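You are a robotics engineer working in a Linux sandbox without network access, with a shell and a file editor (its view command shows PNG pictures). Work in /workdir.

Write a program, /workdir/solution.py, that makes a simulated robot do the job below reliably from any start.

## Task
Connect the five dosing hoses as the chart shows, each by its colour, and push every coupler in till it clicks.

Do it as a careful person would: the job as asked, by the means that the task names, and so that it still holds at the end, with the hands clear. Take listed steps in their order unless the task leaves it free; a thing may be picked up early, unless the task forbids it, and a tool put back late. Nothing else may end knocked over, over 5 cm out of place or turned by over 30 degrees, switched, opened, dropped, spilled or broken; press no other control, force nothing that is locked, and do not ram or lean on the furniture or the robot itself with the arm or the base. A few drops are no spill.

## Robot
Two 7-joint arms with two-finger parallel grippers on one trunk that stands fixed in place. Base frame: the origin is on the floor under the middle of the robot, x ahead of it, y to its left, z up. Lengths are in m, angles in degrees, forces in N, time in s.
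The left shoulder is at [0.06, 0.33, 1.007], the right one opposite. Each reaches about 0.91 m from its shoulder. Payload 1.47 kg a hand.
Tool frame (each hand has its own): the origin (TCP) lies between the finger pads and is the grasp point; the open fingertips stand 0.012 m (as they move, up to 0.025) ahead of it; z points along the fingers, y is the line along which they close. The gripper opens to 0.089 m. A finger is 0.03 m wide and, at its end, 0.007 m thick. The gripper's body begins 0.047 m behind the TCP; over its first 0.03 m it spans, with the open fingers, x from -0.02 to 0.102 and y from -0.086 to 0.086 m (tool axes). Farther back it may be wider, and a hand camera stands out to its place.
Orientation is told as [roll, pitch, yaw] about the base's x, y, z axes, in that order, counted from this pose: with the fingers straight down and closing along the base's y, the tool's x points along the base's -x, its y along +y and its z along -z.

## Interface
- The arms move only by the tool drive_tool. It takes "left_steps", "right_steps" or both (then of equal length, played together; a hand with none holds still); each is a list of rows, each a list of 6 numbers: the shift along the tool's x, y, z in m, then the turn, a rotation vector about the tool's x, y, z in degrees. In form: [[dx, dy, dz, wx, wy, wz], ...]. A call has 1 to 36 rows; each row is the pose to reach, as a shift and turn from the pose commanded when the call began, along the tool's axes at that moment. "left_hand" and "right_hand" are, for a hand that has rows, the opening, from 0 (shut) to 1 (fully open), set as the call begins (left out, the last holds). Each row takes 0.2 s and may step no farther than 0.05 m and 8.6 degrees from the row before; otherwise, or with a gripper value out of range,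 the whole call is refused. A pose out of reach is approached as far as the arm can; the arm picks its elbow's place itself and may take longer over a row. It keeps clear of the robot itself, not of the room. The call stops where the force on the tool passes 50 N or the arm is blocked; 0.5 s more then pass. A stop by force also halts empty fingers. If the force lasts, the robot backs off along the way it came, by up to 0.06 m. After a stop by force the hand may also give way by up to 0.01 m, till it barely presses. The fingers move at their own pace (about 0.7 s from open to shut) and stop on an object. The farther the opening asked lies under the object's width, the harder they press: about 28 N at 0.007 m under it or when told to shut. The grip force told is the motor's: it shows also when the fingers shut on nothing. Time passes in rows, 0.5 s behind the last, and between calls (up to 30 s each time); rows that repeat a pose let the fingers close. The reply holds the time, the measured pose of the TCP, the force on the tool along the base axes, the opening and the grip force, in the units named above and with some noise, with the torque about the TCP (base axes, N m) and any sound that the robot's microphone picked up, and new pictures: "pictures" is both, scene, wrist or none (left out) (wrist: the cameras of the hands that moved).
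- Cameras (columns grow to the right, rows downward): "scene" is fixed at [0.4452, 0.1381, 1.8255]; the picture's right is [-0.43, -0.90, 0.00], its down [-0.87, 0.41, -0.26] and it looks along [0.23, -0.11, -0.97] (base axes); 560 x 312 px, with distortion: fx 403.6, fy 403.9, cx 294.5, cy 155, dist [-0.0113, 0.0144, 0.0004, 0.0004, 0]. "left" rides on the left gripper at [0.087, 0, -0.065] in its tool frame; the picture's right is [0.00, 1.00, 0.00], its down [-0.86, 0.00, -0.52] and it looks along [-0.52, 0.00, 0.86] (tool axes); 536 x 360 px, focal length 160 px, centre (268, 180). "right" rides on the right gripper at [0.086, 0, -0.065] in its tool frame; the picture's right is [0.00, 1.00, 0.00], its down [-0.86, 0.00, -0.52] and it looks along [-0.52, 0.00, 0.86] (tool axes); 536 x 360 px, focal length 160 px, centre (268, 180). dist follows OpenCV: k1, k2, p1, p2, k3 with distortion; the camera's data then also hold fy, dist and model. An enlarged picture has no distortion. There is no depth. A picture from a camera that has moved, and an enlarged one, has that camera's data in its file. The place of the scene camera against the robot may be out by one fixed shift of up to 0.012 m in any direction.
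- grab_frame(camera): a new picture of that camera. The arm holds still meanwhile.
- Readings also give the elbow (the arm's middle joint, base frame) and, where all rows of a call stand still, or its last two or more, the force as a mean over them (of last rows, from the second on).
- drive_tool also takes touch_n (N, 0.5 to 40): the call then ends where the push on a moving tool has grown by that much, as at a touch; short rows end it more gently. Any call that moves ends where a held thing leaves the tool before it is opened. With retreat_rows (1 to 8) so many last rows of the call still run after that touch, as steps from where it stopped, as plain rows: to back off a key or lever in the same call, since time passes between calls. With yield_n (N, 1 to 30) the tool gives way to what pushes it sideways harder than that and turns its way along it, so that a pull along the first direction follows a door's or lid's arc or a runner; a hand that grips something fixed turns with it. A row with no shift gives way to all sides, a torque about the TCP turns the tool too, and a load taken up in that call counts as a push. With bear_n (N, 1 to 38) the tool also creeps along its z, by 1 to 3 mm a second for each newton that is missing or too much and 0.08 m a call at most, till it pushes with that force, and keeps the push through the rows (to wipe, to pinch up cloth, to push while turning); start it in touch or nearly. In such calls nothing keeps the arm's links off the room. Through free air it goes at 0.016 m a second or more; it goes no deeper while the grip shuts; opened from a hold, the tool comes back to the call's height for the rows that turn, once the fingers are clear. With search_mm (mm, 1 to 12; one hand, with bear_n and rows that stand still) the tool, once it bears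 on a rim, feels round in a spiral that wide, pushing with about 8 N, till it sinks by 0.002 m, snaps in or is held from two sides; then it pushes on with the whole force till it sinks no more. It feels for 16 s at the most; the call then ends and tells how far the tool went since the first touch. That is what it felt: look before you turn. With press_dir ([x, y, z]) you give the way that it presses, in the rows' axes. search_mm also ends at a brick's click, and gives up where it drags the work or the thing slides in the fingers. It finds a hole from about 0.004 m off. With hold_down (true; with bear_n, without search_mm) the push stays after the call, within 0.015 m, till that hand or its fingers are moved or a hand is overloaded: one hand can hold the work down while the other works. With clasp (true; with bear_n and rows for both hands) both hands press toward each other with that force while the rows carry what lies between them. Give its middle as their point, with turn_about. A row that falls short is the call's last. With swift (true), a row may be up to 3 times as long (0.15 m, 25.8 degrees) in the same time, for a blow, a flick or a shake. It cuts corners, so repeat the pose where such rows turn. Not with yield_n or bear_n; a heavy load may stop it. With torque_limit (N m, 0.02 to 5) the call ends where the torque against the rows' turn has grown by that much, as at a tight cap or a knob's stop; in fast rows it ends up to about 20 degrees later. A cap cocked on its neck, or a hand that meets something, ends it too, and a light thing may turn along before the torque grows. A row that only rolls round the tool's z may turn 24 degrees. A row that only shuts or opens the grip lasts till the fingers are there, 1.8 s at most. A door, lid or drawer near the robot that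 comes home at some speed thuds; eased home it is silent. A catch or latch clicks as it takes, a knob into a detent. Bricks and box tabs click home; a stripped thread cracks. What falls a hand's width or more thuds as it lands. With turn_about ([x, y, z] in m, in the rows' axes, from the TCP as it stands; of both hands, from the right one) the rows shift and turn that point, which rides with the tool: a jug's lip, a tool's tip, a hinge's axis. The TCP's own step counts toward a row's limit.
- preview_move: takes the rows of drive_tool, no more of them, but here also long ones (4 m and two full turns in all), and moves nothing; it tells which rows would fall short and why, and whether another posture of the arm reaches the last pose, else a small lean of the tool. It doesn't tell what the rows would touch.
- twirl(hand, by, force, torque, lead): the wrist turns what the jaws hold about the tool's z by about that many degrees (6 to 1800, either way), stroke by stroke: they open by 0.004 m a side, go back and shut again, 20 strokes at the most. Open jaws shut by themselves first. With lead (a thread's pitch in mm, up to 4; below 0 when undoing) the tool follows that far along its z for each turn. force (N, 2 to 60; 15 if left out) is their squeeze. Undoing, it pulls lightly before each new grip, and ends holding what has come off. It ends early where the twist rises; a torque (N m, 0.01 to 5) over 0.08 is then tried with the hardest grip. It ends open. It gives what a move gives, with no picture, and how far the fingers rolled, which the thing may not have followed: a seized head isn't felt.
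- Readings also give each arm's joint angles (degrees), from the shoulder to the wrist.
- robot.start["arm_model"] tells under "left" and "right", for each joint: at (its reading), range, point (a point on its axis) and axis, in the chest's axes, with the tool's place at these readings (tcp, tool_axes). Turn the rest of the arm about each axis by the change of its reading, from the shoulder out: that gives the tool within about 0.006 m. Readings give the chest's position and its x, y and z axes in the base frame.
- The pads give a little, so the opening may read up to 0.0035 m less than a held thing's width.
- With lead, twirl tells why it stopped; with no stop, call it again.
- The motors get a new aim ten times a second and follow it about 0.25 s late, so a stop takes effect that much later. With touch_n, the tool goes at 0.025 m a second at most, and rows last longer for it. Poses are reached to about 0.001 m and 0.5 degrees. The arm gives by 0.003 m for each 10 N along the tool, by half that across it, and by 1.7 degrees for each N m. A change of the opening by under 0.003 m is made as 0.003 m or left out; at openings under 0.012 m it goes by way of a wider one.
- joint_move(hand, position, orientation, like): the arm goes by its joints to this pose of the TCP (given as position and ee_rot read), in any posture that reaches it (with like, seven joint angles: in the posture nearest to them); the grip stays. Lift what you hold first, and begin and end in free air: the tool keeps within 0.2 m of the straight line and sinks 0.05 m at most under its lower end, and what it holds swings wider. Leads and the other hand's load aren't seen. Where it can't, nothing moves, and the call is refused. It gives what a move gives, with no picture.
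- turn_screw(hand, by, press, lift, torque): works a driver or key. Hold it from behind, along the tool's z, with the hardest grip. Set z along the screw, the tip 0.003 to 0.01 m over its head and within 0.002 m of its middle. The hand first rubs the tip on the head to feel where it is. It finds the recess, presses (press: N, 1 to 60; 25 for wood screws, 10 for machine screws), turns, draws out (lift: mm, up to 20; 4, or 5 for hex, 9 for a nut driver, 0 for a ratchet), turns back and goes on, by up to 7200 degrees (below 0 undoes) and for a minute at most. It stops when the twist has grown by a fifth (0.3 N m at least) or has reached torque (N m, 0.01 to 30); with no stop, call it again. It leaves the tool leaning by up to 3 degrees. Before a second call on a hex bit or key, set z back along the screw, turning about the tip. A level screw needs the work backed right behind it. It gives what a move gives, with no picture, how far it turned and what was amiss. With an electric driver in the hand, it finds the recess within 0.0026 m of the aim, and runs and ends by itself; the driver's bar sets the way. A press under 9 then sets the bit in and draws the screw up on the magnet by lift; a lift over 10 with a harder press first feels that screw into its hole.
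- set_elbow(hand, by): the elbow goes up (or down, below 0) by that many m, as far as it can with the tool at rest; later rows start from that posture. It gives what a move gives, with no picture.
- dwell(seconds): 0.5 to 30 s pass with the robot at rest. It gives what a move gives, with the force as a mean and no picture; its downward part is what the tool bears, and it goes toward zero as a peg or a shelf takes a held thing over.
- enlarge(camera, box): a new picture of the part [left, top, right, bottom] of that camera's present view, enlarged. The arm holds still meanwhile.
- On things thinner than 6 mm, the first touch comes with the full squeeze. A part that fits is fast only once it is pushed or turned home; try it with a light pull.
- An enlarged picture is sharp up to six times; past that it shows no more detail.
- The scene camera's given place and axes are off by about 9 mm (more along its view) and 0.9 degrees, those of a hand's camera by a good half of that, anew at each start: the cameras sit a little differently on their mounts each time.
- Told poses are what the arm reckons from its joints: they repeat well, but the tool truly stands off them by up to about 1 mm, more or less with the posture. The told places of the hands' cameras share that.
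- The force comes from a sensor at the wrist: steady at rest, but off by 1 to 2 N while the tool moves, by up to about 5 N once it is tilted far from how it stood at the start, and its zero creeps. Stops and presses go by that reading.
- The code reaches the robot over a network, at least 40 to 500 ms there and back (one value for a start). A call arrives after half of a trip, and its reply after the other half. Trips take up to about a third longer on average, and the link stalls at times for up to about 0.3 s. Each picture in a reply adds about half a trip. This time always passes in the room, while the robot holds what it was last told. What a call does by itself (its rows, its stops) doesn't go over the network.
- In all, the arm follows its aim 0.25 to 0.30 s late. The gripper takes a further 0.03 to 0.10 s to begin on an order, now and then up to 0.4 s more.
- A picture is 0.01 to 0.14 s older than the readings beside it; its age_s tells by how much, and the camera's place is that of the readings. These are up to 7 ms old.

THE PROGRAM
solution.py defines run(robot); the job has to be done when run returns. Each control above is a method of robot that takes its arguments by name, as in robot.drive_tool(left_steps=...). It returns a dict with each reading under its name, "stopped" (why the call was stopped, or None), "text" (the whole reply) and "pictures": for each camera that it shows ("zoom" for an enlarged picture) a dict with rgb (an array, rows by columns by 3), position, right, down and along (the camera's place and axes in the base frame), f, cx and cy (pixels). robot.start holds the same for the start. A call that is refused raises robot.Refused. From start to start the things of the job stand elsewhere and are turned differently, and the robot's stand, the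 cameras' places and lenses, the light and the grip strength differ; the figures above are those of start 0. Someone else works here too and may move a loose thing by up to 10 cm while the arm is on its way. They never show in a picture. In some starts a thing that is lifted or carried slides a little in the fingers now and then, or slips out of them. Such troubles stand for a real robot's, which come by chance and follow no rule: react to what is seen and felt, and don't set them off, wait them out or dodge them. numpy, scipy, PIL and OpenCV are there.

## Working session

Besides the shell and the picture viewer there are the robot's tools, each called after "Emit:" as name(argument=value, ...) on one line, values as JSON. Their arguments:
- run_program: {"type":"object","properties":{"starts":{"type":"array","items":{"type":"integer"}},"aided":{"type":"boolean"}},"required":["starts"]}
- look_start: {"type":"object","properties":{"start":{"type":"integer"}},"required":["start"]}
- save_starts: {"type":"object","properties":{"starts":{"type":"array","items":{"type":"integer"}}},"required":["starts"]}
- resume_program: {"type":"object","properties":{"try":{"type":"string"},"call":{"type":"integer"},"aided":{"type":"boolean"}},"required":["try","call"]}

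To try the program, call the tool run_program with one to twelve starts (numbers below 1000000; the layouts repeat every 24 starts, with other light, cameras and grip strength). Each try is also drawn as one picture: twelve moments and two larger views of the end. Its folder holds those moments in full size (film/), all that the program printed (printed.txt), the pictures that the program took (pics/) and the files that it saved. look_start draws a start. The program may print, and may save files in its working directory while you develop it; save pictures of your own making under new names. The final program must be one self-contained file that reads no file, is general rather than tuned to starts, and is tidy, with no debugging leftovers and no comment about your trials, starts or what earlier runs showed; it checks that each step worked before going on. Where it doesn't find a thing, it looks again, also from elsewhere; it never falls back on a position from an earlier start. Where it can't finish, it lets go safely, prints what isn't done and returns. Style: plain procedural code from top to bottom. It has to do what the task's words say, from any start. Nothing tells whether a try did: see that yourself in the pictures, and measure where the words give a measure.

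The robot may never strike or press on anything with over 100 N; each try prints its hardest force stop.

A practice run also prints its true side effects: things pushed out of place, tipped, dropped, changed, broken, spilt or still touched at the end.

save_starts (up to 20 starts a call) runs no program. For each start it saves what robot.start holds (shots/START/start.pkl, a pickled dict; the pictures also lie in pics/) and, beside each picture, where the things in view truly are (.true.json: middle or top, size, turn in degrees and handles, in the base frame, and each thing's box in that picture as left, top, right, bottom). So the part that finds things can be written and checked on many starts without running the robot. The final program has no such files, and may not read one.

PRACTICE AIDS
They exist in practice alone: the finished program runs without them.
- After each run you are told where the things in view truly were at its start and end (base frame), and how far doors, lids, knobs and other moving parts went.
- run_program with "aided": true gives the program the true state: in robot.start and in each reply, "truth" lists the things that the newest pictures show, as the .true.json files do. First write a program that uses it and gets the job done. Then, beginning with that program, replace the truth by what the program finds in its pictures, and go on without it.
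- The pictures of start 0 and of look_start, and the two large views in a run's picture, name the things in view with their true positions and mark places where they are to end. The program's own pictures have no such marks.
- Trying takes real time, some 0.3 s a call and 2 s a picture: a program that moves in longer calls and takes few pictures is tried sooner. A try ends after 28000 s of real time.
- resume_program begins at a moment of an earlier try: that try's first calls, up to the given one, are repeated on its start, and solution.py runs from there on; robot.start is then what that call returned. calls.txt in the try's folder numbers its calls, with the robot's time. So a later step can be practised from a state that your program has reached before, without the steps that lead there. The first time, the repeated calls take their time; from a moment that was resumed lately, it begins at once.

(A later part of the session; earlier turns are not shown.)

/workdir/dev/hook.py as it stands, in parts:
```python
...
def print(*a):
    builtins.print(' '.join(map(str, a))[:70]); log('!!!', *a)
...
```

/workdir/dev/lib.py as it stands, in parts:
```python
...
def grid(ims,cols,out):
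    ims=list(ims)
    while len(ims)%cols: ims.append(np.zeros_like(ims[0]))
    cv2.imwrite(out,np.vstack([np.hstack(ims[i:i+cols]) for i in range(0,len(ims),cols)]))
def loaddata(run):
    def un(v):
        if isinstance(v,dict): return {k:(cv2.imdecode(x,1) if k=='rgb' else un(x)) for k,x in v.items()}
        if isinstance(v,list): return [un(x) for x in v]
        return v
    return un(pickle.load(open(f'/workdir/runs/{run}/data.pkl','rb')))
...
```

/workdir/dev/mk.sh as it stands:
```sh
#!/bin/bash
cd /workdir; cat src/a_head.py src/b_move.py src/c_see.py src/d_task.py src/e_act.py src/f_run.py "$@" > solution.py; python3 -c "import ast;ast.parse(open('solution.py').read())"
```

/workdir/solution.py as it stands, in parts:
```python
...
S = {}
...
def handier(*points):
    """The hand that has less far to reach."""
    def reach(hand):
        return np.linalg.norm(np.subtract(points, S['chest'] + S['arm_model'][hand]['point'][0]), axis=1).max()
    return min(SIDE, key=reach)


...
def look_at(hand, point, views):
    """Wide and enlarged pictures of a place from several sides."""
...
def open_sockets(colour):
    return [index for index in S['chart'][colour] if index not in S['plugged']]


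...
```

```bash
cd /workdir && cat src/f_run.py; cat dev/hook.py; cat dev/res.py
```

```text
# ---------------------------------------------------------------- the job

def open_sockets(colour):
    return [index for index in S['chart'][colour] if index not in S['plugged']]


def first_socket(colour):
    """The socket to begin with: the one for which the rest of the hose is drawn after, not pushed ahead."""
    def cost(index, other, side):
        rest = S['sockets'][index, 1] + side * 0.78 * S['length'][colour]
        low, high = S['foot'][1] + TABLE[:, 1]
        shove, overhang = max(0, side * (rest - S['guess'][other][1])), max(0, low + 0.05 - rest, rest - high + 0.05)
        return shove + 3 * overhang + 0.8 * max(0, S['guess'][index][0] - S['foot'][0] + 0.11)

    left, right = S['chart'][colour]
    return left if cost(left, right, -1) < cost(right, left, 1) else right


def best_grip(coupler, pictures, colour, lean_costs, offsets=(GRIP_OFFSET,)):
    grips = [plan_grip(hand, coupler, pictures, colour, leans, offset)
             for hand, leans in lean_costs.items() if leans for offset in offsets]
    return min(grips, key=lambda grip: grip['cost'] + 30 * grip.get('offset', 0), default=dict(cost=np.inf))


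def choose_grip(colour, index, coupler, pictures, drawing):
    """A grip, and whether it serves to plug the coupler in. Each try at the same place is made in another way."""
    tries_here = sum(np.linalg.norm(place - coupler['centre']) < 0.006 for place in S['found']) % 3
    S['found'].append(coupler['centre'])
    if tries_here == 0 and not drawing:
        leans = {hand: plugging_leans(hand, coupler, S['sockets'][index]) for hand in SIDE}
        grip = best_grip(coupler, pictures, colour, leans)
        if grip['cost'] < 6 and grip['depth'] > 0.0015:
            return grip, True
    any_lean = dict.fromkeys(SIDE, {lean: abs(lean) / 30 for lean in range(-30, 41, 10)})
    for offsets in ((GRIP_OFFSET,), HOSE_OFFSETS) if tries_here < 2 else (HOSE_OFFSETS,):
        grip = best_grip(coupler, pictures, colour, any_lean, offsets)
        if grip['cost'] < 9:
            return grip, False
    raise RuntimeError('the fingers have no room at the %s coupler' % colour)


def bring_end(colour, index, coupler, pictures, grip, direct, drawing):
    """Takes a coupler and plugs it in; where it cannot be taken well, lays it where it can."""
    hand = grip['hand']
    take(grip, colour, coupler, 0.001 if direct else -0.004)
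    try:
        lift(hand, 0.03)
        if grip['offset'] == GRIP_OFFSET:
            check_hold(hand, colour)
        if direct and well_held(S['held'][hand], 0.0005):
            plug_in(hand, colour, index)
        else:
            put_down(hand, colour, index, pictures, 0.15 if drawing else 0.02)
    except RuntimeError:
        if hand in S['held']:
            S['guess'][index] = np.r_[held_coupler(hand)['centre'][:2], S['foot'][2] + FLAT_RADIUS]
            if set_gap(hand, 0) > 0.0015:
                put_down(hand, colour, index, pictures, 0.08)
        raise
    finally:
        if hand in S['held']:
            let_go(hand)


def next_end(colour):
    """The socket whose coupler is to be taken, and whether that is to draw the other one out of a tight place.

    For that a coupler is pulled out again, though not from a can, which might tip."""
    stuck, free = S['stuck'], open_sockets(colour)
    other = sum(S['chart'][colour]) - stuck if stuck in free else None
    if other in S['plugged'] and other >= len(CAN_HUES):
        strike_off(other)
    if other is not None and other not in S['plugged']:
        return other, True
    return (free[0] if len(free) == 1 else first_socket(colour)), False


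def connect_end(colour):
    """One try at the next end of a hose."""
    pair, (index, drawing) = S['chart'][colour], next_end(colour)
    if index < len(CAN_HUES):
        survey_cans([index])
    S['stuck'] = index
    coupler, pictures = locate_end(colour, index)
    elsewhere = np.linalg.norm(coupler['centre'] - S['guess'][index]) > 0.12
    if elsewhere and len(open_sockets(colour)) == 2 and abs(coupler['axis'][1]) > 0.5:
        S['stuck'] = index = pair[int(coupler['axis'][1] < 0)]
    socket, other = S['sockets'][index], sum(pair) - index
    S['guess'][index] = coupler['centre']
    grip, direct = choose_grip(colour, index, coupler, pictures, drawing)
    S['stuck'] = None
    bring_end(colour, index, coupler, pictures, grip, direct, drawing)
    if index in S['plugged']:
        way = unit((S['guess'][other] - socket) * [1, 1, 0])
        S['guess'][other] = np.r_[(socket + 0.8 * S['length'][colour] * way)[:2], S['foot'][2] + 0.02]
    elif drawing:
        S['guess'][other] = S['guess'][other] + S['guess'][index] - coupler['centre']


def connect_hose(colour):
    for _ in range(9):
        if not open_sockets(colour):
            return
        try:
            connect_end(colour)
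        except (RuntimeError, S['robot'].Refused) as trouble:
            print('%s hose: %s' % (colour, trouble))


def hose_order():
    """First the hose whose sockets lie closest together, as its free end swings over the others; then back to front."""
    colours = sorted(S['chart'], key=lambda colour: -sum(S['guess'][index][0] for index in S['chart'][colour]))
    first = min(colours, key=lambda colour: np.ptp(S['sockets'][S['chart'][colour], 1]))
    return sorted(colours, key=lambda colour: colour != first)


def begin(robot):
    S.clear()
    S.update(robot=robot, now=dict(robot.start), arm_model=robot.start['arm_model'], plugged={}, cast={}, lens={},
             chest=np.array(robot.start['chest position']), sockets=np.full((10, 3), np.nan), held={}, guess={},
             length={}, tried=[], found=[], stuck=None, chart=None, mount={hand: np.zeros(6) for hand in SIDE})


def run(robot):
    begin(robot)
    try:
        pictures = survey_station()
        survey_hoses(pictures + survey_cans(range(len(CAN_HUES))))
        order = hose_order()
        for _ in range(3):
            for colour in order:
                connect_hose(colour)
            inspect_sockets()
            if len(S['plugged']) == len(S['sockets']):
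                break
    except (RuntimeError, robot.Refused) as trouble:
        print('Stopped: %s' % trouble)
    for hand in SIDE:
        try:
            park(hand)
        except (RuntimeError, robot.Refused) as trouble:
            print('The %s hand was not drawn back: %s' % (hand, trouble))
    undone = [colour for colour in HUES if not S['chart'] or open_sockets(colour)]
    print('Not fully connected: %s.' % ', '.join(undone) if undone else 'All five hoses are connected.')


# ======== development hooks
import pickle, time, traceback, builtins
np.set_printoptions(precision=4, suppress=True, linewidth=220)
LOG = open('log.txt', 'w')
DATA = []
def log(*a):
    builtins.print('%6.1f' % S.get('now', {}).get('clock', 0), *a, file=LOG); LOG.flush()
def slim(p):
    return {k: v for k, v in p.items() if k != 'hsv'}
class Spy:
    def __init__(s, r): s.r = r; s.start = r.start; s.Refused = r.Refused; s.n = 0
    def __getattr__(s, name):
        def call(**kw):
            s.n += 1
            if S['now']['clock'] > LIMIT: raise KeyboardInterrupt
            try: r = getattr(s.r, name)(**kw)
            except s.r.Refused as e:
                log('#%d' % s.n, name, 'REFUSED', e); raise
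            if r.get('truth'): S['truth'] = r['truth']
            if name in ('grab_frame', 'enlarge'): log('#%d' % s.n, name, kw.get('box', '')); return r
            h = kw.get('hand') or ('left' if 'left_steps' in kw else 'right')
            opt = {k: (round(v, 2) if isinstance(v, float) else v) for k, v in kw.items() if k in ('touch_n', 'bear_n', 'search_mm', 'left_hand', 'right_hand')}
            ex = [l[:90] for l in r['text'].split('\n') if l.startswith('heard') or 'first touch' in l]
            dq = '' if 'like' not in kw else 'dq %d' % np.abs(np.array(kw['like']) - r[h + '_joint angles']).max()
            log('#%d' % s.n, name[:5], h[0], opt or '', r[h + '_position'], np.round(r[h + '_joint angles']).astype(int), dq, 'F', r[h + '_ft_force'], 'gap', r[h + '_finger_gap'], (r['stopped'] or '')[:100], ex or '')
            return r
        return call
def true_couplers(colour):
    T = S.get('truth') or []
    ends = [np.array(c) for t in T if t['name'] == colour + ' dosing hose' for c in t.get('corners', [])]
    out = []
    for t in T:
        if t['name'] == colour + ' coupler':
            c = np.array(t['centre']); e = [x for x in ends if abs(np.linalg.norm(x - c) - 0.023) < 0.002]
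            out.append(dict(centre=c, tilt=t.get('tilt'), axis=unit(c - e[0]) if e else None))
    return out
def keep(kind, **kw):
    DATA.append(dump(dict(kind=kind, clock=S['now']['clock'], truth=S.get('truth'), state={k: S.get(k) for k in ('foot', 'mount')} | dict(sockets=S['sockets'].copy(), plugged=dict(S['plugged'])), **kw)))
def dump(item):
    def pack(v):
            return {k: (cv2.imencode('.jpg', x, [1, 97])[1] if k == 'rgb' else pack(x)) for k, x in v.items() if k not in ('hsv', 'truth_')}
        if isinstance(v, (list, tuple)): return [pack(x) for x in v]
        return v
    return pack(item)
SHOTS = []
def draw(picture, fit, label):
    view = patch(picture, fit['centre'], 260, 0.0003)
    im = view['rgb'][:, :, ::-1].copy()
    pts, _ = visible_marks(view, fit['centre'], fit['axes'])
    for p in project(view, fit['centre'] + pts @ fit['axes'].T): cv2.circle(im, tuple(np.round(p * 8).astype(int).tolist()), 4, (255, 0, 255), -1, shift=3)
    cv2.putText(im, '%s e%.0f m%.2f' % (label, fit.get('edges', 0), fit['match']), (3, 14), 0, 0.5, (0, 255, 255))
    return im
def vs_truth(colour, c):
    T = true_couplers(colour)
    if not T: return ''
    t = min(T, key=lambda t: np.linalg.norm(t['centre'] - c['centre']))
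    return 'err %s tilt %.0f/%s' % (np.round((c['centre'] - t['centre']) * 1000, 1), angle_between(c['axis'], -Z), t['tilt'])
def wrap(name, after=None, before=None):
    f = globals()[name]
    def g(*a, **k):
        if before: before(*a, **k)
        r = f(*a, **k)
        if after: after(r, *a, **k)
        return r
    globals()[name] = g
def _measured(r, pictures, colour, centre):
    log('  measure', colour, r['centre'], r['axis'].round(2), 'edges %.0f match %.2f' % (r['edges'], r['match']), vs_truth(colour, r))
    for p in pictures: SHOTS.append(draw(p, r, '#%d m' % S['robot'].n))
def _refit(r, pictures, colour, coupler, trust, shifts, turns):
    if turns[0] != 1: return
    log('  refit moved', np.round((r['centre'] - coupler['centre']) * 1000, 1), 'turned %.1f' % angle_between(r['axis'], coupler['axis']), 'edges %.0f match %.2f' % (r['edges'], r['match']), vs_truth(colour, r))
    SHOTS.append(draw(pictures[0], r, '#%d r' % S['robot'].n))
def _held(r, picture, colour, coupler, frame):
    hand = picture['hand']; h = seen_from(tool_pose(hand), r)
    keep('held', picture=picture, colour=colour, prior=coupler, fit=r, pose=tool_pose(hand))
    log('  held', h['centre'], 'lean %.1f' % (90 - angle_between(Z, h['axis'])), 'moved', np.round(frame.T @ (r['centre'] - coupler['centre']) * 1000, 1), 'short %.4f' % fingers_short(h), 'edges %.0f match %.2f' % (r['edges'], r['match']), vs_truth(colour, r))
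    SHOTS.append(draw(picture, r, '#%d h' % S['robot'].n))
wrap('measure_coupler', _measured)
wrap('fit_edges', _refit)
wrap('fit_held', _held)
wrap('coupler_spots', lambda r, p, c, w: log('  spots', c, len(r), np.round(r[:4], 3).tolist()) if w is could_be_loose else None)
wrap('seen_seated', lambda r, p, i: log('  seated', i, r) if p else None)
wrap('look_at', lambda r, hand, point, views: keep('look', wide=r[0], close=r[1], guess=point, colour=S.get('colour')) if KEEP else None)
wrap('plugging_leans', lambda r, hand, c, s: log('  leans', hand, {k: round(float(v), 2) for k, v in r.items()}) if r else None)
wrap('plan_grip', lambda r, hand, c, p, col, leans, off: log('  grip', hand, off, 'cost %.2f' % r['cost'], *(['depth %.3f' % r['depth'], 'lean %.0f' % (90 - angle_between(r['frame'][:, 2], c['axis'])), 'z', r['frame'][:, 2].round(2)] if 'depth' in r else [])))
wrap('sight_socket', lambda r, hand, i: log('  socket', i, r, None if r is None else np.round(1000 * (r - S['sockets'][i]), 1)))
wrap('connect_end', before=lambda c: S.update(colour=c) or log('=== END', c, sorted(S['plugged']), [S['guess'][i].round(3).tolist() for i in S['chart'][c]]))
wrap('set_nose', lambda r, hand, s: log('  nose', np.round(1000 * (held_coupler(hand)['centre'] + NOSE_END * held_coupler(hand)['axis'] - s), 1), 'tilt %.1f' % angle_between(held_coupler(hand)['axis'], -Z)) or S.update(sock=s))
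wrap('push', lambda r, hand, f, s: log('  push', f, r, np.round(1000 * (held_coupler(hand)['centre'] + NOSE_END * held_coupler(hand)['axis'] - S.get('sock', 0)), 1), S['now'][hand + '_moment']))
wrap('find_hole', lambda r, hand, s, w: log('  hole', np.round(1000 * (held_coupler(hand)['centre'] + NOSE_END * held_coupler(hand)['axis'] - s), 1)))
wrap('holds', lambda r, hand, f: log('  holds', f, r))
def print(*a):
    builtins.print(' '.join(map(str, a))[:70]); log('!!!', *a)
wrap('put_down', lambda r, *a: log('  put down at', S['guess'][a[2]]), lambda *a: log('  putting down', traceback.format_exc().split('\n')[-2]))
wrap('survey_hoses', lambda r, p: log('survey', S['foot'], S['sockets'][:2].ravel(), S['mount'], S['length'], S['chart']))
KEEP = True
LIMIT = 1500
_run = run
def run(robot):
    try: _run(Spy(robot))
    except KeyboardInterrupt: builtins.print('TIME LIMIT')
    except Exception:
        log(traceback.format_exc()); builtins.print(traceback.format_exc()[-200:])
    for k in range(0, len(SHOTS), 30):
        ims = SHOTS[k:k + 30]; ims += [np.zeros_like(ims[0])] * (-len(ims) % 6)
        cv2.imwrite('fits%d.png' % (k // 30), np.vstack([np.hstack(ims[i:i + 6]) for i in range(0, len(ims), 6)]))
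    pickle.dump(DATA, open('data.pkl', 'wb'))
# usage: res.py run clock 'python body' -> solution.py that restores the state of that run and runs the body
import sys,pickle,subprocess,re
run,clock,body=sys.argv[1],float(sys.argv[2]),sys.argv[3]
D=pickle.load(open(f'/workdir/runs/{run}/data.pkl','rb'))
st=[d for d in D if d['clock']>=clock][0]['state']
n=int(re.search(r'start(\d+)',run).group(1))
L=open(f'/workdir/runs/{run}/log.txt').read()
length=eval(re.search(r"survey .*?\} (\{'yellow.*?\})",L).group(1).replace('np.float64',''))
guess={}
CH={'yellow': [0, 2], 'blue': [1, 4], 'red': [3, 6], 'purple': [5, 7], 'green': [8, 9]}
for m in list(re.finditer(r'^ *(\S+) === END (\w+) \[.*?\] (\[\[.*\]\])',L,re.M))[::-1]:
    if float(m.group(1))>=clock-0.2 or CH[m.group(2)][0] not in guess: guess.update(zip(CH[m.group(2)],eval(m.group(3))))
code=f'''

def _run(robot):
    robot.start.setdefault('arm_model', pickle.load(open('/workdir/shots/{n%24}/start.pkl', 'rb'))['arm_model'])
    begin(robot)
    S.update(foot=np.array({st['foot'].tolist()}), sockets=np.array({st['sockets'].tolist()}), plugged={st['plugged']}, chart={CH}, length={length},
             mount={{h: np.array(v) for h, v in { {h:v.tolist() for h,v in st['mount'].items()} }.items()}}, guess={{k: np.array(v) for k, v in {guess}.items()}})
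    S['arm_model'] = pickle.load(open('/workdir/shots/{n%24}/start.pkl', 'rb'))['arm_model']
    S['chest'] = np.array(pickle.load(open('/workdir/shots/{n%24}/start.pkl', 'rb'))['chest position'])
    for h in SIDE: wide_picture(h)
'''+''.join('    '+l+'\n' for l in body.split('\n'))+'''    for h in SIDE: park(h)
    print(S['plugged'])
'''
open('/workdir/dev/res_body.py','w').write(code)
subprocess.run(['/workdir/dev/mk.sh','dev/hook.py','dev/res_body.py'])
```

```bash
cd /workdir && cat dev/lib.py dev/show.sh dev/sub.py; ls runs | tail -40; grep '!!!\|=== END' runs/024_start75/log.txt | cut -c1-170; grep '!!!\|=== END' runs/024_start82/log.txt | cut -c1-170;  grep '!!!\|=== END' runs/021_start4/log.txt | cut -c1-170
```

```text
for _f in ('a_head','b_move','c_see','d_task','e_act','f_run'):
    import os
    if os.path.exists(f'/workdir/src/{_f}.py'): exec(compile(open(f'/workdir/src/{_f}.py').read(),f'/workdir/src/{_f}.py','exec'))
import pickle,time,json,glob,sys
np.set_printoptions(precision=4,suppress=True,linewidth=200)
def truth0(st):
    T={}
    for f in glob.glob(f'/workdir/shots/{st%24}/pics/*.true.json'):
        for t in json.load(open(f))['things']: T[(t['name'],tuple(t.get('centre',[])))]=t
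    return list(T.values())
def loadpic(path,cast=None):
    d=json.load(open(path+'.json')); d={k:(np.array(v) if isinstance(v,list) else v) for k,v in d.items()}
    d['rgb']=cv2.imread(path+'.png')[:,:,::-1].copy(); d['cast']=colour_cast(d['rgb']) if cast is None else cast; return d
def draw(view,fit,s=2):
    im=cv2.resize(view['rgb'][:,:,::-1],None,fx=s,fy=s,interpolation=cv2.INTER_CUBIC)
    cs,_=cv2.findContours(cv2.resize(view['mask'].astype(np.uint8),None,fx=s,fy=s,interpolation=0),cv2.RETR_LIST,cv2.CHAIN_APPROX_NONE)
    cv2.drawContours(im,cs,-1,(255,255,255),1)
    for part,c in ((BODY,(255,0,255)),(FERRULE,(255,255,0)),(NOSE,(0,160,255))):
        p=((project(view,fit['centre']+part@fit['axes'].T)+0.5)*s-0.5)
        cv2.polylines(im,[cv2.convexHull(np.round(p*8).astype(np.int32))],True,c,1,shift=3)
    cv2.putText(im,'%.2f'%likeness(view,fit['centre'],fit['axes']),(3,14),0,0.5,(0,255,255))
    return im
def grid(ims,cols,out):
    ims=list(ims)
    while len(ims)%cols: ims.append(np.zeros_like(ims[0]))
    cv2.imwrite(out,np.vstack([np.hstack(ims[i:i+cols]) for i in range(0,len(ims),cols)]))
def loaddata(run):
    def un(v):
        if isinstance(v,dict): return {k:(cv2.imdecode(x,1) if k=='rgb' else un(x)) for k,x in v.items()}
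        if isinstance(v,list): return [un(x) for x in v]
        return v
    return un(pickle.load(open(f'/workdir/runs/{run}/data.pkl','rb')))
def restore(d):
    S.clear(); S.update(d['state'])
#!/bin/bash
# show.sh run from to
awk -v a=$2 -v b=$3 '$1+0>=a && $1+0<=b' /workdir/runs/$1/log.txt | grep -v "grab_frame\|enlarge\|let go" | sed -e 's/stopped in row [0-9]* ([a-z]* hand)://' -e 's/the force on the tool changed by as much as was asked.*/TOUCH/' -e 's/it sank and bears again, or is held from two sides[^[]*/SANK /' -e 's/  */ /g' | cut -c1-190
def sub(p,*pairs):
    s=open(p).read()
    for a,b in pairs:
        if isinstance(a,tuple):
            i=s.index(a[0]); j=s.index(a[1],i) if a[1] else len(s); s=s[:i]+b+s[j:]
        else:
            assert s.count(a)==1,(p,a,s.count(a))
            s=s.replace(a,b)
    open(p,'w').write(s)
020_start9
021_start10
021_start17
021_start4
022_start10
022_start14
022_start18
022_start27
022_start39
022_start4
022_start44
022_start47
022_start6
022_start7
022_start8
022_start9
023_start48
023_start49
023_start50
023_start53
023_start59
023_start60
023_start61
023_start64
023_start65
023_start67
023_start69
023_start70
024_start67
024_start75
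024_start76
024_start78
024_start79
024_start80
024_start81
024_start82
024_start86
024_start87
024_start90
024_start92
  44.3 === END green [] [[0.653, -0.043, 0.752], [0.674, -0.335, 0.752]]
  78.5 === END green [] [[0.653, -0.043, 0.752], [0.64, -0.346, 0.748]]
 120.3 === END green [9] [[0.676, -0.126, 0.76], [0.638, -0.346, 0.749]]
 164.0 === END blue [8, 9] [[0.61, 0.298, 0.75], [0.683, -0.217, 0.752]]
 219.3 === END blue [1, 8, 9] [[0.61, 0.301, 0.748], [0.706, -0.015, 0.76]]
 244.7 !!! blue hose: the fingers missed the blue coupler
 244.7 === END blue [1, 8, 9] [[0.61, 0.301, 0.748], [0.67, -0.01, 0.751]]
 249.8 !!! blue hose: the fingers have no room at the blue coupler
 249.8 === END blue [1, 8, 9] [[0.61, 0.301, 0.748], [0.675, -0.012, 0.751]]
 258.7 !!! blue hose: the fingers have no room at the blue coupler
 258.7 === END blue [1, 8, 9] [[0.61, 0.301, 0.748], [0.675, -0.012, 0.752]]
 266.1 !!! blue hose: the fingers have no room at the blue coupler
 266.1 === END blue [1, 8, 9] [[0.61, 0.301, 0.748], [0.676, -0.012, 0.751]]
 276.8 !!! blue hose: the fingers have no room at the blue coupler
 276.8 === END blue [1, 8, 9] [[0.61, 0.301, 0.748], [0.676, -0.012, 0.751]]
 285.7 !!! blue hose: the fingers have no room at the blue coupler
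 285.7 === END blue [1, 8, 9] [[0.61, 0.301, 0.748], [0.675, -0.012, 0.751]]
 292.3 !!! blue hose: the fingers have no room at the blue coupler
 292.3 === END blue [1, 8, 9] [[0.61, 0.301, 0.748], [0.675, -0.012, 0.751]]
 303.6 !!! blue hose: the fingers have no room at the blue coupler
 303.6 === END yellow [1, 8, 9] [[0.615, 0.502, 0.749], [0.671, 0.044, 0.751]]
 360.1 === END yellow [0, 1, 8, 9] [[0.615, 0.505, 0.748], [0.685, 0.167, 0.76]]
 400.0 === END yellow [0, 1, 8, 9] [[0.615, 0.505, 0.748], [0.62, 0.19, 0.761]]
 410.5 !!! yellow hose: the yellow coupler no longer lies where it was
 410.5 === END yellow [0, 1, 8, 9] [[0.615, 0.505, 0.748], [0.625, 0.194, 0.76]]
 441.3 === END yellow [0, 1, 8, 9] [[0.615, 0.505, 0.748], [0.63, 0.192, 0.759]]
 475.9 === END yellow [0, 1, 8, 9] [[0.615, 0.505, 0.748], [0.635, 0.192, 0.759]]
 516.4 === END red [0, 1, 2, 8, 9] [[0.583, 0.102, 0.75], [0.561, -0.319, 0.749]]
 556.2 === END red [0, 1, 2, 3, 8, 9] [[0.583, 0.106, 0.748], [0.627, -0.13, 0.76]]
 615.2 === END purple [0, 1, 2, 3, 6, 8, 9] [[0.562, 0.533, 0.748], [0.569, 0.191, 0.752]]
 685.2 === END purple [0, 1, 2, 3, 6, 7, 8, 9] [[0.676, 0.056, 0.76], [0.568, 0.19, 0.75]]
 780.2 === END blue [0, 1, 2, 3, 5, 6, 7, 8, 9] [[0.61, 0.301, 0.748], [0.675, -0.012, 0.751]]
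 860.9 !!! All five hoses are connected.
  41.9 === END green [] [[0.657, -0.11, 0.753], [0.636, -0.399, 0.753]]
  89.9 === END green [9] [[0.685, -0.225, 0.762], [0.636, -0.403, 0.75]]
 128.9 === END yellow [8, 9] [[0.678, 0.426, 0.754], [0.643, -0.032, 0.752]]
 177.2 === END yellow [2, 8, 9] [[0.673, 0.452, 0.762], [0.641, -0.037, 0.75]]
 216.9 === END yellow [2, 8, 9] [[0.575, 0.42, 0.755], [0.641, -0.037, 0.75]]
 263.2 === END blue [0, 2, 8, 9] [[0.609, 0.27, 0.753], [0.599, -0.251, 0.751]]
 301.3 !!! blue hose: the left hand met something: stopped in row 5 (left hand): the held thing left the tool; the commanded pose is now the measured one
 301.3 === END blue [0, 2, 8, 9] [[0.73, 0.25, 0.75], [0.599, -0.251, 0.751]]
 350.5 === END blue [0, 2, 4, 8, 9] [[0.731, 0.347, 0.762], [0.608, -0.167, 0.75]]
 389.0 !!! blue hose: no loose blue coupler was found
 389.0 === END blue [0, 2, 4, 8, 9] [[0.731, 0.347, 0.762], [0.608, -0.167, 0.75]]
 431.9 !!! blue hose: the blue coupler does not sit in the fingers as it should
 431.9 === END blue [0, 2, 8, 9] [[0.731, 0.347, 0.762], [0.61, -0.114, 0.75]]
 485.2 === END blue [0, 2, 4, 8, 9] [[0.731, 0.348, 0.762], [0.593, -0.138, 0.75]]
 522.0 !!! blue hose: no loose blue coupler was found
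 522.0 === END blue [0, 2, 4, 8, 9] [[0.731, 0.348, 0.762], [0.593, -0.138, 0.75]]
 563.3 === END blue [0, 2, 8, 9] [[0.62, 0.198, 0.686], [0.615, -0.183, 0.75]]
 598.7 === END blue [0, 2, 8, 9] [[0.565, 0.357, 0.75], [0.615, -0.183, 0.75]]
 633.5 === END purple [0, 2, 8, 9] [[0.611, 0.417, 0.752], [0.579, 0.078, 0.752]]
 653.3 !!! purple hose: the fingers met something beside the purple coupler
 653.3 === END purple [0, 2, 8, 9] [[0.611, 0.417, 0.752], [0.578, 0.074, 0.751]]
 685.4 === END purple [0, 2, 8, 9] [[0.611, 0.417, 0.752], [0.575, 0.052, 0.75]]
 735.0 === END purple [0, 2, 7, 8, 9] [[0.691, -0.042, 0.762], [0.574, 0.053, 0.75]]
 775.8 === END red [0, 2, 5, 7, 8, 9] [[0.579, 0.001, 0.752], [0.579, -0.414, 0.755]]
 823.7 === END red [0, 2, 3, 5, 7, 8, 9] [[0.58, 0.002, 0.75], [0.637, -0.228, 0.762]]
 904.6 === END blue [0, 2, 3, 5, 6, 7, 8, 9] [[0.565, 0.357, 0.75], [0.615, -0.184, 0.75]]
 951.8 === END blue [0, 2, 3, 4, 5, 6, 7, 8, 9] [[0.581, 0.318, 0.762], [0.604, -0.463, 0.75]]
1034.8 !!! All five hoses are connected.
  45.1 === END green [] [[0.655, -0.166, 0.75], [0.674, -0.455, 0.75]]
  82.8 === END green [] [[0.655, -0.166, 0.75], [0.635, -0.48, 0.748]]
 131.6 === END green [9] [[0.682, -0.276, 0.76], [0.632, -0.478, 0.748]]
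 191.5 === END yellow [8, 9] [[0.652, 0.39, 0.75], [0.634, -0.073, 0.749]]
 225.7 !!! yellow hose: the coupler did not come up with the fingers
 225.7 === END yellow [8, 9] [[0.652, 0.39, 0.75], [0.634, -0.075, 0.748]]
 260.4 === END yellow [8, 9] [[0.652, 0.39, 0.75], [0.575, -0.097, 0.748]]
 280.9 !!! yellow hose: the fingers met something beside the yellow coupler
 280.9 === END yellow [8, 9] [[0.652, 0.39, 0.75], [0.573, -0.095, 0.748]]
 309.3 !!! yellow hose: the fingers missed the yellow coupler
 309.3 === END yellow [8, 9] [[0.652, 0.39, 0.75], [0.573, -0.095, 0.748]]
 326.7 !!! yellow hose: the fingers met something beside the yellow coupler
 326.7 === END yellow [8, 9] [[0.652, 0.39, 0.75], [0.573, -0.095, 0.748]]
 359.3 === END yellow [8, 9] [[0.652, 0.39, 0.75], [0.585, -0.116, 0.748]]
 380.2 !!! yellow hose: the fingers met something beside the yellow coupler
 380.2 === END yellow [8, 9] [[0.652, 0.39, 0.75], [0.573, -0.115, 0.748]]
 415.6 === END yellow [8, 9] [[0.652, 0.39, 0.75], [0.575, -0.131, 0.748]]
 449.2 === END blue [8, 9] [[0.594, 0.257, 0.751], [0.617, -0.265, 0.75]]
 472.5 !!! blue hose: the fingers met something beside the blue coupler
 472.5 === END blue [8, 9] [[0.595, 0.259, 0.748], [0.617, -0.265, 0.75]]
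 511.6 === END blue [8, 9] [[0.595, 0.28, 0.748], [0.617, -0.265, 0.75]]
 566.8 === END blue [1, 8, 9] [[0.595, 0.28, 0.748], [0.639, -0.16, 0.76]]
 613.1 === END red [1, 4, 8, 9] [[0.586, -0.048, 0.75], [0.584, -0.469, 0.75]]
 667.1 === END red [1, 3, 4, 8, 9] [[0.602, -0.044, 0.748], [0.639, -0.284, 0.76]]
 715.7 === END purple [1, 3, 4, 6, 8, 9] [[0.571, 0.4, 0.747], [0.576, 0.056, 0.751]]
 761.1 === END purple [1, 3, 4, 6, 7, 8, 9] [[0.68, -0.093, 0.76], [0.575, 0.053, 0.748]]
 835.0 === END yellow [1, 3, 4, 5, 6, 7, 8, 9] [[0.652, 0.39, 0.75], [0.585, -0.156, 0.748]]
 851.1 !!! yellow hose: the fingers have no room at the yellow coupler
 851.1 === END yellow [1, 3, 4, 5, 6, 7, 8, 9] [[0.652, 0.39, 0.75], [0.674, -0.157, 0.748]]
 900.3 === END yellow [1, 3, 4, 5, 6, 7, 8, 9] [[0.655, 0.417, 0.748], [0.687, -0.048, 0.748]]
 996.0 !!! yellow hose: the yellow coupler is not between the fingers
 996.0 === END yellow [1, 3, 4, 5, 6, 7, 8, 9] [[0.749, 0.363, 0.748], [0.687, -0.048, 0.748]]
1040.9 === END yellow [1, 3, 4, 5, 6, 7, 8, 9] [[0.749, 0.363, 0.748], [0.605, -0.024, 0.748]]
1103.3 === END yellow [1, 2, 3, 4, 5, 6, 7, 8, 9] [[0.752, 0.408, 0.76], [0.602, -0.026, 0.749]]
1121.8 !!! yellow hose: the fingers have no room at the yellow coupler
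1121.8 === END yellow [1, 2, 3, 4, 5, 6, 7, 8, 9] [[0.727, 0.421, 0.754], [0.602, -0.026, 0.749]]
1142.3 !!! yellow hose: the fingers have no room at the yellow coupler
1142.3 === END yellow [1, 3, 4, 5, 6, 7, 8, 9] [[0.727, 0.421, 0.754], [0.726, 0.076, 0.823]]
1161.2 !!! yellow hose: the fingers have no room at the yellow coupler
1161.2 === END yellow [1, 3, 4, 5, 6, 7, 8, 9] [[0.727, 0.422, 0.754], [0.726, 0.076, 0.823]]
1177.5 !!! yellow hose: the fingers have no room at the yellow coupler
1217.2 === END yellow [1, 3, 4, 5, 6, 7, 8, 9] [[0.727, 0.421, 0.754], [0.726, 0.076, 0.823]]
1230.5 !!! yellow hose: the fingers have no room at the yellow coupler
1230.5 === END yellow [1, 3, 4, 5, 6, 7, 8, 9] [[0.726, 0.422, 0.754], [0.726, 0.076, 0.823]]
1247.4 !!! yellow hose: the fingers have no room at the yellow coupler
1247.4 === END yellow [1, 3, 4, 5, 6, 7, 8, 9] [[0.727, 0.421, 0.754], [0.726, 0.076, 0.823]]
1262.2 !!! yellow hose: the fingers have no room at the yellow coupler
1262.2 === END yellow [1, 3, 4, 5, 6, 7, 8, 9] [[0.727, 0.421, 0.754], [0.726, 0.076, 0.823]]
1280.3 !!! yellow hose: the fingers have no room at the yellow coupler
1280.3 === END yellow [1, 3, 4, 5, 6, 7, 8, 9] [[0.727, 0.421, 0.754], [0.726, 0.076, 0.827]]
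1299.8 !!! yellow hose: the fingers have no room at the yellow coupler
1299.8 === END yellow [1, 3, 4, 5, 6, 7, 8, 9] [[0.727, 0.421, 0.754], [0.726, 0.076, 0.827]]
1317.0 !!! yellow hose: the fingers have no room at the yellow coupler
1317.0 === END yellow [1, 3, 4, 5, 6, 7, 8, 9] [[0.727, 0.422, 0.754], [0.726, 0.076, 0.827]]
1333.4 !!! yellow hose: the fingers have no room at the yellow coupler
1333.4 === END yellow [1, 3, 4, 5, 6, 7, 8, 9] [[0.727, 0.421, 0.754], [0.726, 0.076, 0.827]]
1370.7 !!! yellow hose: the right arm met something: stopped (right hand): the force on the tool passed its limit at 57 N (the readings are from after the stop); the comm
1370.7 === END yellow [1, 3, 4, 5, 6, 7, 8, 9] [[0.727, 0.421, 0.754], [0.726, 0.076, 0.823]]
1392.4 !!! yellow hose: the fingers have no room at the yellow coupler
1435.2 !!! Not fully connected: yellow.
```

```bash
cd /workdir && for r in runs/02[1-4]_start*; do grep -H '!!!' $r/log.txt | grep -v 'All five' | sed 's/.*!!! //; s/yellow\|blue\|red\|purple\|green/C/g' ; done | cut -c1-80 | sort | uniq -c | sort -rn
```

```text
     33 C hose: the C coupler no longer lies where it was
     20 C hose: the fingers have no room at the C coupler
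     11 C hose: the fingers met something beside the C coupler
      5 C hose: the fingers missed the C coupler
      5 C hose: the coupler did not come up with the fingers
      4 C hose: the C coupler has slid in the fingers
      3 C hose: the C coupler is not between the fingers
      2 C hose: the left arm met something: stopped (left hand): the held thing left the
      2 C hose: no loose C coupler was found
      1 Not fully connected: C.
      1 C hose: the right arm met something: stopped (right hand): the held thing left t
      1 C hose: the right arm met something: stopped (right hand): the force on the tool
      1 C hose: the left hand met something: stopped in row 8 (left hand): the held thin
      1 C hose: the left hand met something: stopped in row 7 (left hand): the held thin
      1 C hose: the left hand met something: stopped in row 5 (left hand): the held thin
      1 C hose: the C coupler does not sit in the fingers as it should
      1 C hose: no clear way for the left arm
```

```bash
cd /workdir && cat > dev/t70.py <<'E'
exec(open('/workdir/dev/lib.py').read())
ims=[]
for run,t in (('024_start75',255),('024_start82',355),('021_start4',1110)):
    D=loaddata(run)
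    L=[d for d in D if d['kind']=='look' and d['clock']>=t][:1]
    for d in L:
        for p in d['wide']: ims.append(cv2.resize(p['rgb'][:,:,::-1],None,fx=1.5,fy=1.5,interpolation=cv2.INTER_CUBIC))
        print(run,d['clock'],d['state']['foot'],[ (t['name'],t.get('corners')) for t in d['truth'] if 'hose' in t['name']][:2])
grid(ims,2,'/workdir/dev/o.png')
E
python3 dev/t70.py
```

```text
024_start75 258.7 [ 0.7297 -0.3155  0.7401] [('blue dosing hose', [[0.75, 0.363, 0.939], [0.75, 0.363, 0.932], [0.678, 0.01, 0.761], [0.678, 0.01, 0.761]]), ('green dosing hose', [[0.733, -0.316, 0.875], [0.735, -0.227, 0.864], [0.731, -0.227, 0.821], [0.73, -0.315, 0.846]])]
024_start82 363.0 [ 0.7296 -0.4155  0.7416] [('blue dosing hose', [[0.805, 0.299, 0.882], [0.805, 0.299, 0.882], [0.678, 0.006, 0.946], [0.726, -0.035, 0.86]]), ('green dosing hose', [[0.733, -0.417, 0.875], [0.734, -0.328, 0.864], [0.731, -0.328, 0.821], [0.731, -0.416, 0.846]])]
021_start4 1121.8 [ 0.7296 -0.4651  0.7401] [('blue dosing hose', [[0.734, -0.084, 0.91], [0.716, 0.214, 0.939], [0.715, 0.214, 0.932], [0.727, -0.084, 0.846]]), ('green dosing hose', [[0.734, -0.467, 0.875], [0.734, -0.377, 0.871], [0.731, -0.376, 0.843], [0.731, -0.466, 0.846]])]
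```

View /workdir/dev/o.png

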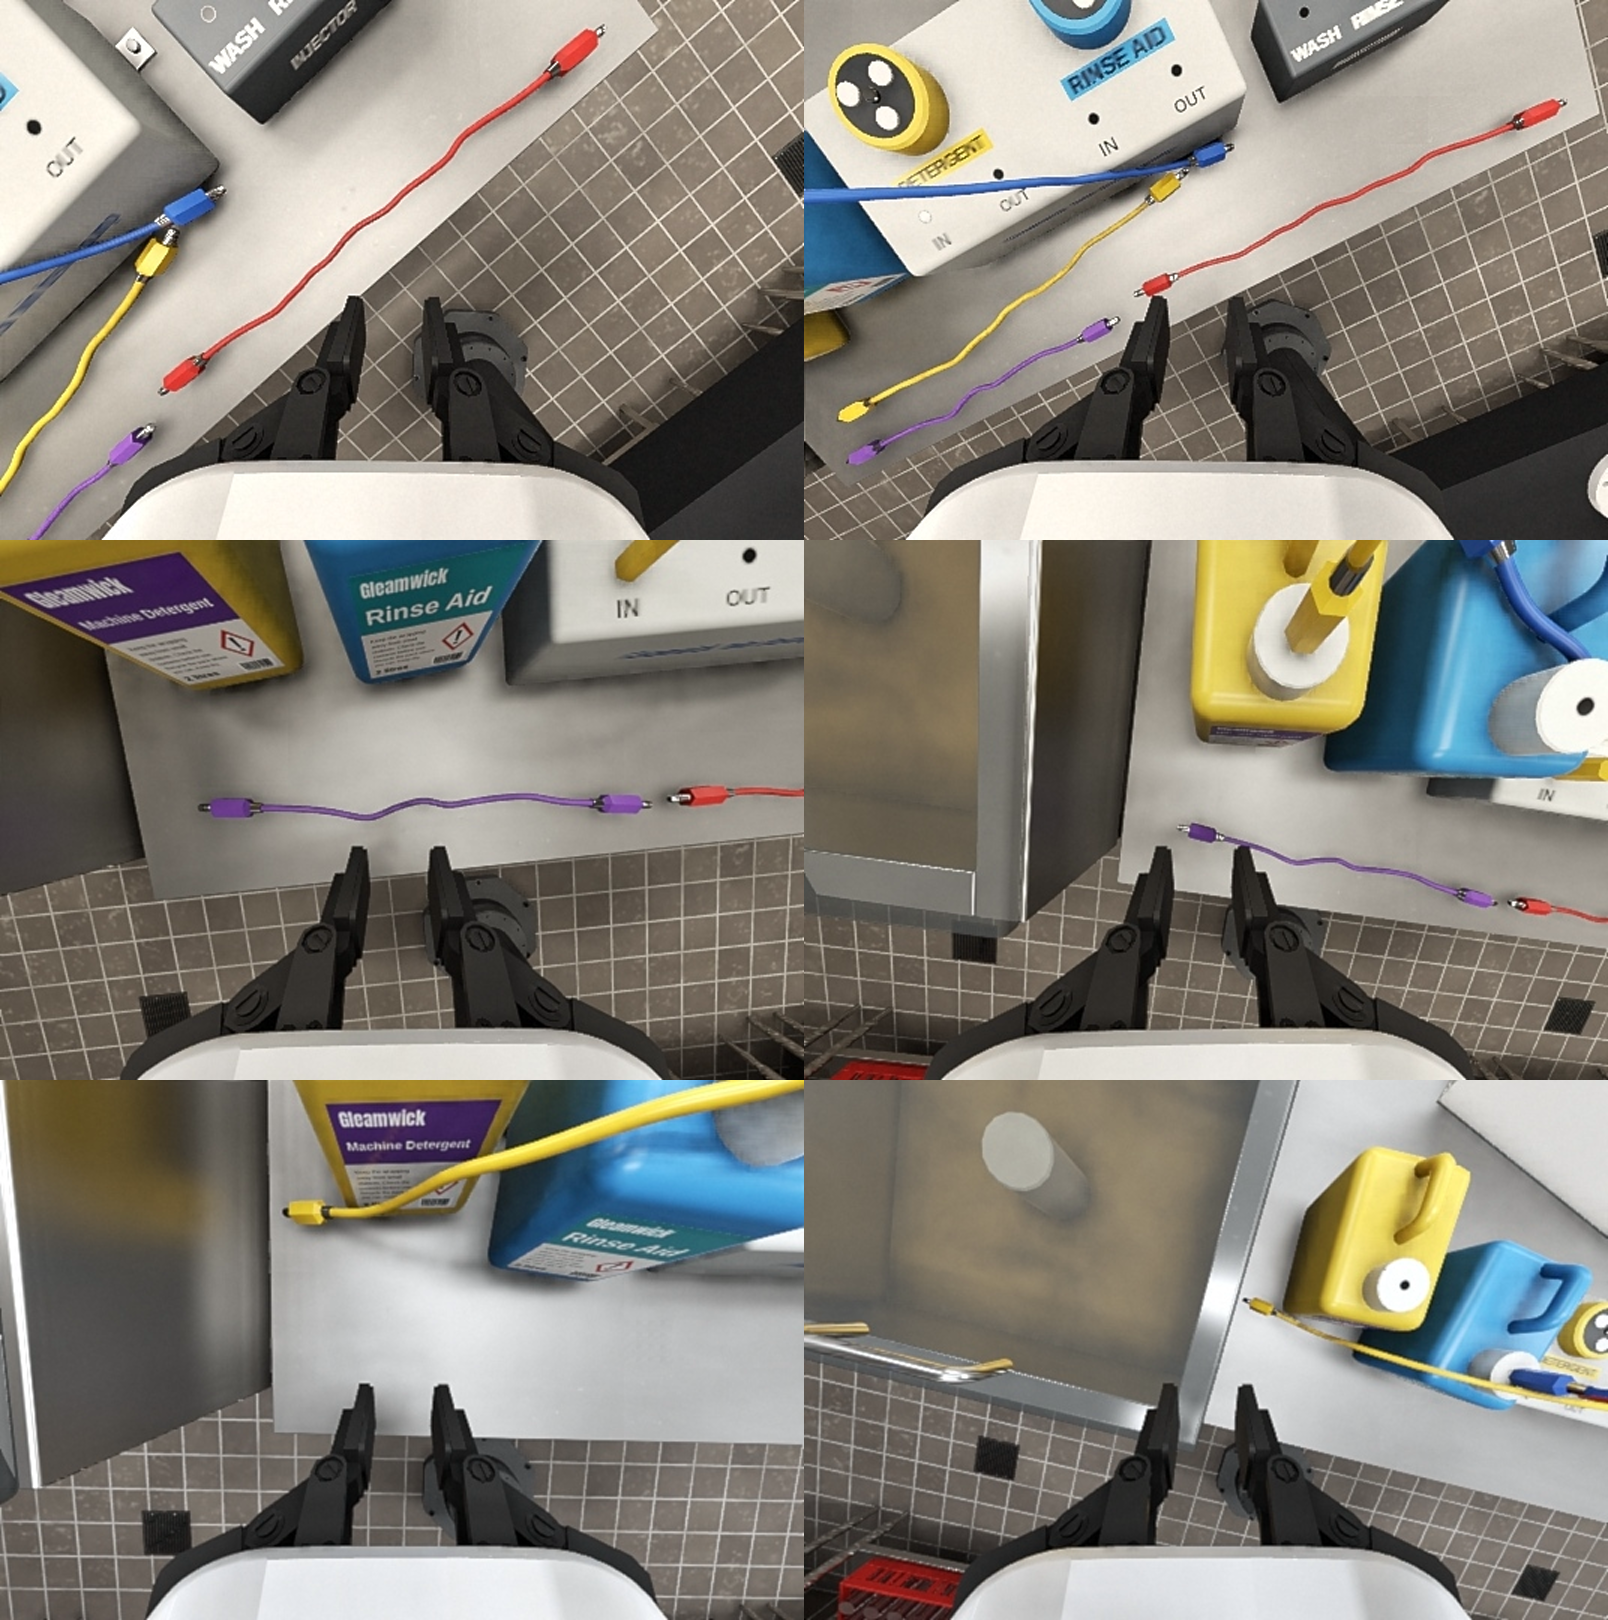

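```bash
cd /workdir && cp -r src dev/src_024 && grep -B3 -A2 '249.8 !!!' runs/024_start75/log.txt | cut -c1-150;  grep '#' runs/024_start75/log.txt | awk '$1>=240 && $1<=250' | cut -c1-100; echo; grep '#' runs/024_start82/log.txt | awk '$1>=345 && $1<=352' | cut -c1-100; echo; grep '#' runs/021_start4/log.txt | awk '$1>=1098 && $1<=1105' | cut -c1-100; ls runs/024_start75; head -3 runs/024_start75/calls.txt
```

```text
 249.8   grip right 0.045 cost inf
 249.8   grip right 0.06 cost inf
 249.8   grip right 0.075 cost inf
 249.8 !!! blue hose: the fingers have no room at the blue coupler
 249.8 === END blue [1, 8, 9] [[0.61, 0.301, 0.748], [0.675, -0.012, 0.751]]
 249.8 #165 joint l  [0.5055, -0.0814, 0.8509] [ 43  22   0 120  -1  13   1] dq 0 F [0.4, 0.4, -0.1] gap 0.03  
 241.0 #157 drive l {'left_hand': 0.34} [0.6571, -0.0098, 0.7786] [ 48  49 -15  87 -39  36 148]  F [
 243.2 #158 drive l  [0.6372, -0.019, 0.8119] [ 50  43 -15  90 -38  39 148]  F [-0.2, -0.2, 0.2] gap
 244.7 #159 joint l  [0.5008, -0.0804, 0.8508] [ 41  21   2 121  -2  12   1] dq 1 F [0.2, 0.1, 0.3] 
 248.4 #160 grab_frame 
 248.4 #161 enlarge [51, 86, 204, 188]
 248.4 #162 joint l  [0.56, 0.059, 0.9105] [ 31  10  -3 123   1  25  -1] dq 2 F [-0.4, -0.3, -0.1] g
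 249.8 #163 grab_frame 
 249.8 #164 enlarge [195, 51, 348, 153]
 249.8 #165 joint l  [0.5055, -0.0814, 0.8509] [ 43  22   0 120  -1  13   1] dq 0 F [0.4, 0.4, -0.1]

 346.3 #236 drive r {'touch_n': 4.0} [0.707, -0.0403, 0.8353] [ 29  63  -2 100   8 -67   0]  F [-0.1
 347.9 #237 drive r {'right_hand': 0.34} [0.7073, -0.0402, 0.8353] [ 29  63  -2 100   8 -67   0]  F 
 349.1 #238 drive r  [0.6697, -0.0536, 0.8451] [ 29  58  -2 111   8 -73   0]  F [0.9, -1.3, 0.1] gap
 350.5 #239 joint r  [0.5233, -0.2872, 0.9515] [  7 -16  -1 158   6  -6  -2] dq 2 F [-0.7, -0.4, -0.

1098.5 #663 drive r {'touch_n': 4.0} [0.7071, 0.0729, 0.8318] [ 43  79   3  66  41 -60 -24]  F [-2.1
1100.3 #664 drive r {'right_hand': 0.34} [0.7083, 0.0733, 0.8318] [ 43  79   3  65  41 -60 -25]  F [
1101.7 #665 drive r  [0.6684, 0.0667, 0.8391] [ 44  72   5  80  40 -67 -21]  F [-1.5, 1.6, -0.8] gap
1103.3 #666 joint r  [0.597, -0.0788, 0.8941] [ 31  22   4 136  30 -35 -16] dq 0 F [-1.0, 1.1, -0.8]
calls.txt
data.pkl
film
film.png
fits0.png
fits1.png
fits2.png
log.txt
pics
printed.txt
solution.py
1 3.5 s joint_move
2 5.2 s joint_move
3 5.3 s grab_frame
```

```bash
cd /workdir && cat > dev/bow_body.txt <<'E'
colour = COL
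index = open_sockets(colour)[0]
socket = S['sockets'][sum(S['chart'][colour]) - index]
middle = np.array([S['foot'][0], (socket[1] + S['guess'][index][1]) / 2, S['foot'][2] + 0.12])
S['colour'] = colour
look_at(handier(middle), middle, ((0.2, -0.1, 0.04, 80), (0.2, 0.1, 0.04, 80), (0.17, 0, 0.18, 55), (0.12, 0.12, 0.22, 40), (0.07, 0.0, 0.26, 30), (0.12, -0.12, 0.22, 40)))
E
python3 dev/res.py 024_start75 249.8 "$(sed "s/COL/'blue'/" dev/bow_body.txt)"; tail -22 solution.py | cut -c1-200
```

```text
    for k in range(0, len(SHOTS), 30):
        ims = SHOTS[k:k + 30]; ims += [np.zeros_like(ims[0])] * (-len(ims) % 6)
        cv2.imwrite('fits%d.png' % (k // 30), np.vstack([np.hstack(ims[i:i + 6]) for i in range(0, len(ims), 6)]))
    pickle.dump(DATA, open('data.pkl', 'wb'))


def _run(robot):
    robot.start.setdefault('arm_model', pickle.load(open('/workdir/shots/3/start.pkl', 'rb'))['arm_model'])
    begin(robot)
    S.update(foot=np.array([0.7297003427172166, -0.3155025636950915, 0.7400758439156041]), sockets=np.array([[0.7224183427352889, 0.496499316828891, 0.8960758439156041], [0.7496604047425965, 0.3625944
             mount={h: np.array(v) for h, v in {'left': [0.0033699004319403614, 0.002121001051318825, -0.00462624830739585, -0.0064895770038434905, 0.005575423753942886, -0.013399241870356482], 'right
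    S['arm_model'] = pickle.load(open('/workdir/shots/3/start.pkl', 'rb'))['arm_model']
    S['chest'] = np.array(pickle.load(open('/workdir/shots/3/start.pkl', 'rb'))['chest position'])
    for h in SIDE: wide_picture(h)
    colour = 'blue'
    index = open_sockets(colour)[0]
    socket = S['sockets'][sum(S['chart'][colour]) - index]
    middle = np.array([S['foot'][0], (socket[1] + S['guess'][index][1]) / 2, S['foot'][2] + 0.12])
    S['colour'] = colour
    look_at(handier(middle), middle, ((0.2, -0.1, 0.04, 80), (0.2, 0.1, 0.04, 80), (0.17, 0, 0.18, 55), (0.12, 0.12, 0.22, 40), (0.07, 0.0, 0.26, 30), (0.12, -0.12, 0.22, 40)))
    for h in SIDE: park(h)
    print(S['plugged'])
```

Emit:
resume_program(try="024_start75", call=164, aided=true)

```text
start 75: the program ran to its end; ended at 277 s after 22 calls; force stops 0; side effects: none; picture: runs/025_start75/film.png
truly, at the start (base frame, m): blue dosing hose middle [0.646, 0.041, 0.744]; blue coupler middle [0.61, 0.301, 0.748], turned 11.0 degrees; blue coupler middle [0.68, -0.219, 0.748], turned 161.0 degrees; green dosing hose middle [0.664, -0.189, 0.744]; green coupler middle [0.653, -0.041, 0.748], turned 52.0 degrees; green coupler middle [0.675, -0.337, 0.748], turned 31.0 degrees; red dosing hose middle [0.572, -0.107, 0.744]; red coupler middle [0.584, 0.106, 0.748], turned 1.0 degrees; red coupler middle [0.562, -0.32, 0.748], turned -2.0 degrees; yellow dosing hose middle [0.635, 0.274, 0.744]; yellow coupler middle [0.615, 0.505, 0.748], turned 24.0 degrees; yellow coupler middle [0.671, 0.043, 0.748], turned 59.0 degrees; purple dosing hose middle [0.565, 0.363, 0.744]; purple coupler middle [0.563, 0.535, 0.748], turned -16.0 degrees; purple coupler middle [0.568, 0.19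, 0.748], turned -15.0 degrees
truly, at the end (base frame, m): blue dosing hose middle [0.713, 0.193, 0.898]; blue coupler middle [0.75, 0.363, 0.909], turned -15.0 degrees; blue coupler middle [0.678, -0.012, 0.753], turned 177.0 degrees; green dosing hose middle [0.735, -0.265, 0.891]; green coupler middle [0.73, -0.228, 0.798], turned 35.0 degrees; green coupler middle [0.73, -0.315, 0.823], turned -179.0 degrees; red dosing hose middle [0.572, -0.107, 0.744]; red coupler middle [0.584, 0.106, 0.748], turned 1.0 degrees; red coupler middle [0.562, -0.32, 0.748], turned -2.0 degrees; yellow dosing hose middle [0.635, 0.274, 0.744]; yellow coupler middle [0.615, 0.505, 0.748], turned 29.0 degrees; yellow coupler middle [0.671, 0.043, 0.748], turned 90.0 degrees; purple dosing hose middle [0.565, 0.363, 0.744]; purple coupler middle [0.563, 0.535, 0.748], turned -16.0 degrees; purple coupler middle [0.568, 0.19, 0.748], turned -15.0 degrees; cutlery polisher stop button middle [0.564, 0.72, 0.77], slid to -0.0 (shut 0.0, open 0.004)
truly, parts that move: cutlery polisher stop button slides from 0 (shut) to 4 (open) mm: -0 at the start, -0 to -0 on the way, -0 at the end
{9: 'green', 8: 'green', 1: 'blue'}
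```

```bash
cd /workdir && python3 dev/res.py 024_start82 350.5 "$(sed "s/COL/'blue'/" dev/bow_body.txt)"; tail -16 solution.py | cut -c1-100
```

```text
def _run(robot):
    robot.start.setdefault('arm_model', pickle.load(open('/workdir/shots/10/start.pkl', 'rb'))['arm_
    begin(robot)
    S.update(foot=np.array([0.7296236827178048, -0.4154875311288432, 0.7416300703887106]), sockets=n
             mount={h: np.array(v) for h, v in {'left': [-0.00023366447555473312, -0.000787574177903
    S['arm_model'] = pickle.load(open('/workdir/shots/10/start.pkl', 'rb'))['arm_model']
    S['chest'] = np.array(pickle.load(open('/workdir/shots/10/start.pkl', 'rb'))['chest position'])
    for h in SIDE: wide_picture(h)
    colour = 'blue'
    index = open_sockets(colour)[0]
    socket = S['sockets'][sum(S['chart'][colour]) - index]
    middle = np.array([S['foot'][0], (socket[1] + S['guess'][index][1]) / 2, S['foot'][2] + 0.12])
    S['colour'] = colour
    look_at(handier(middle), middle, ((0.2, -0.1, 0.04, 80), (0.2, 0.1, 0.04, 80), (0.17, 0, 0.18, 5
    for h in SIDE: park(h)
    print(S['plugged'])
```

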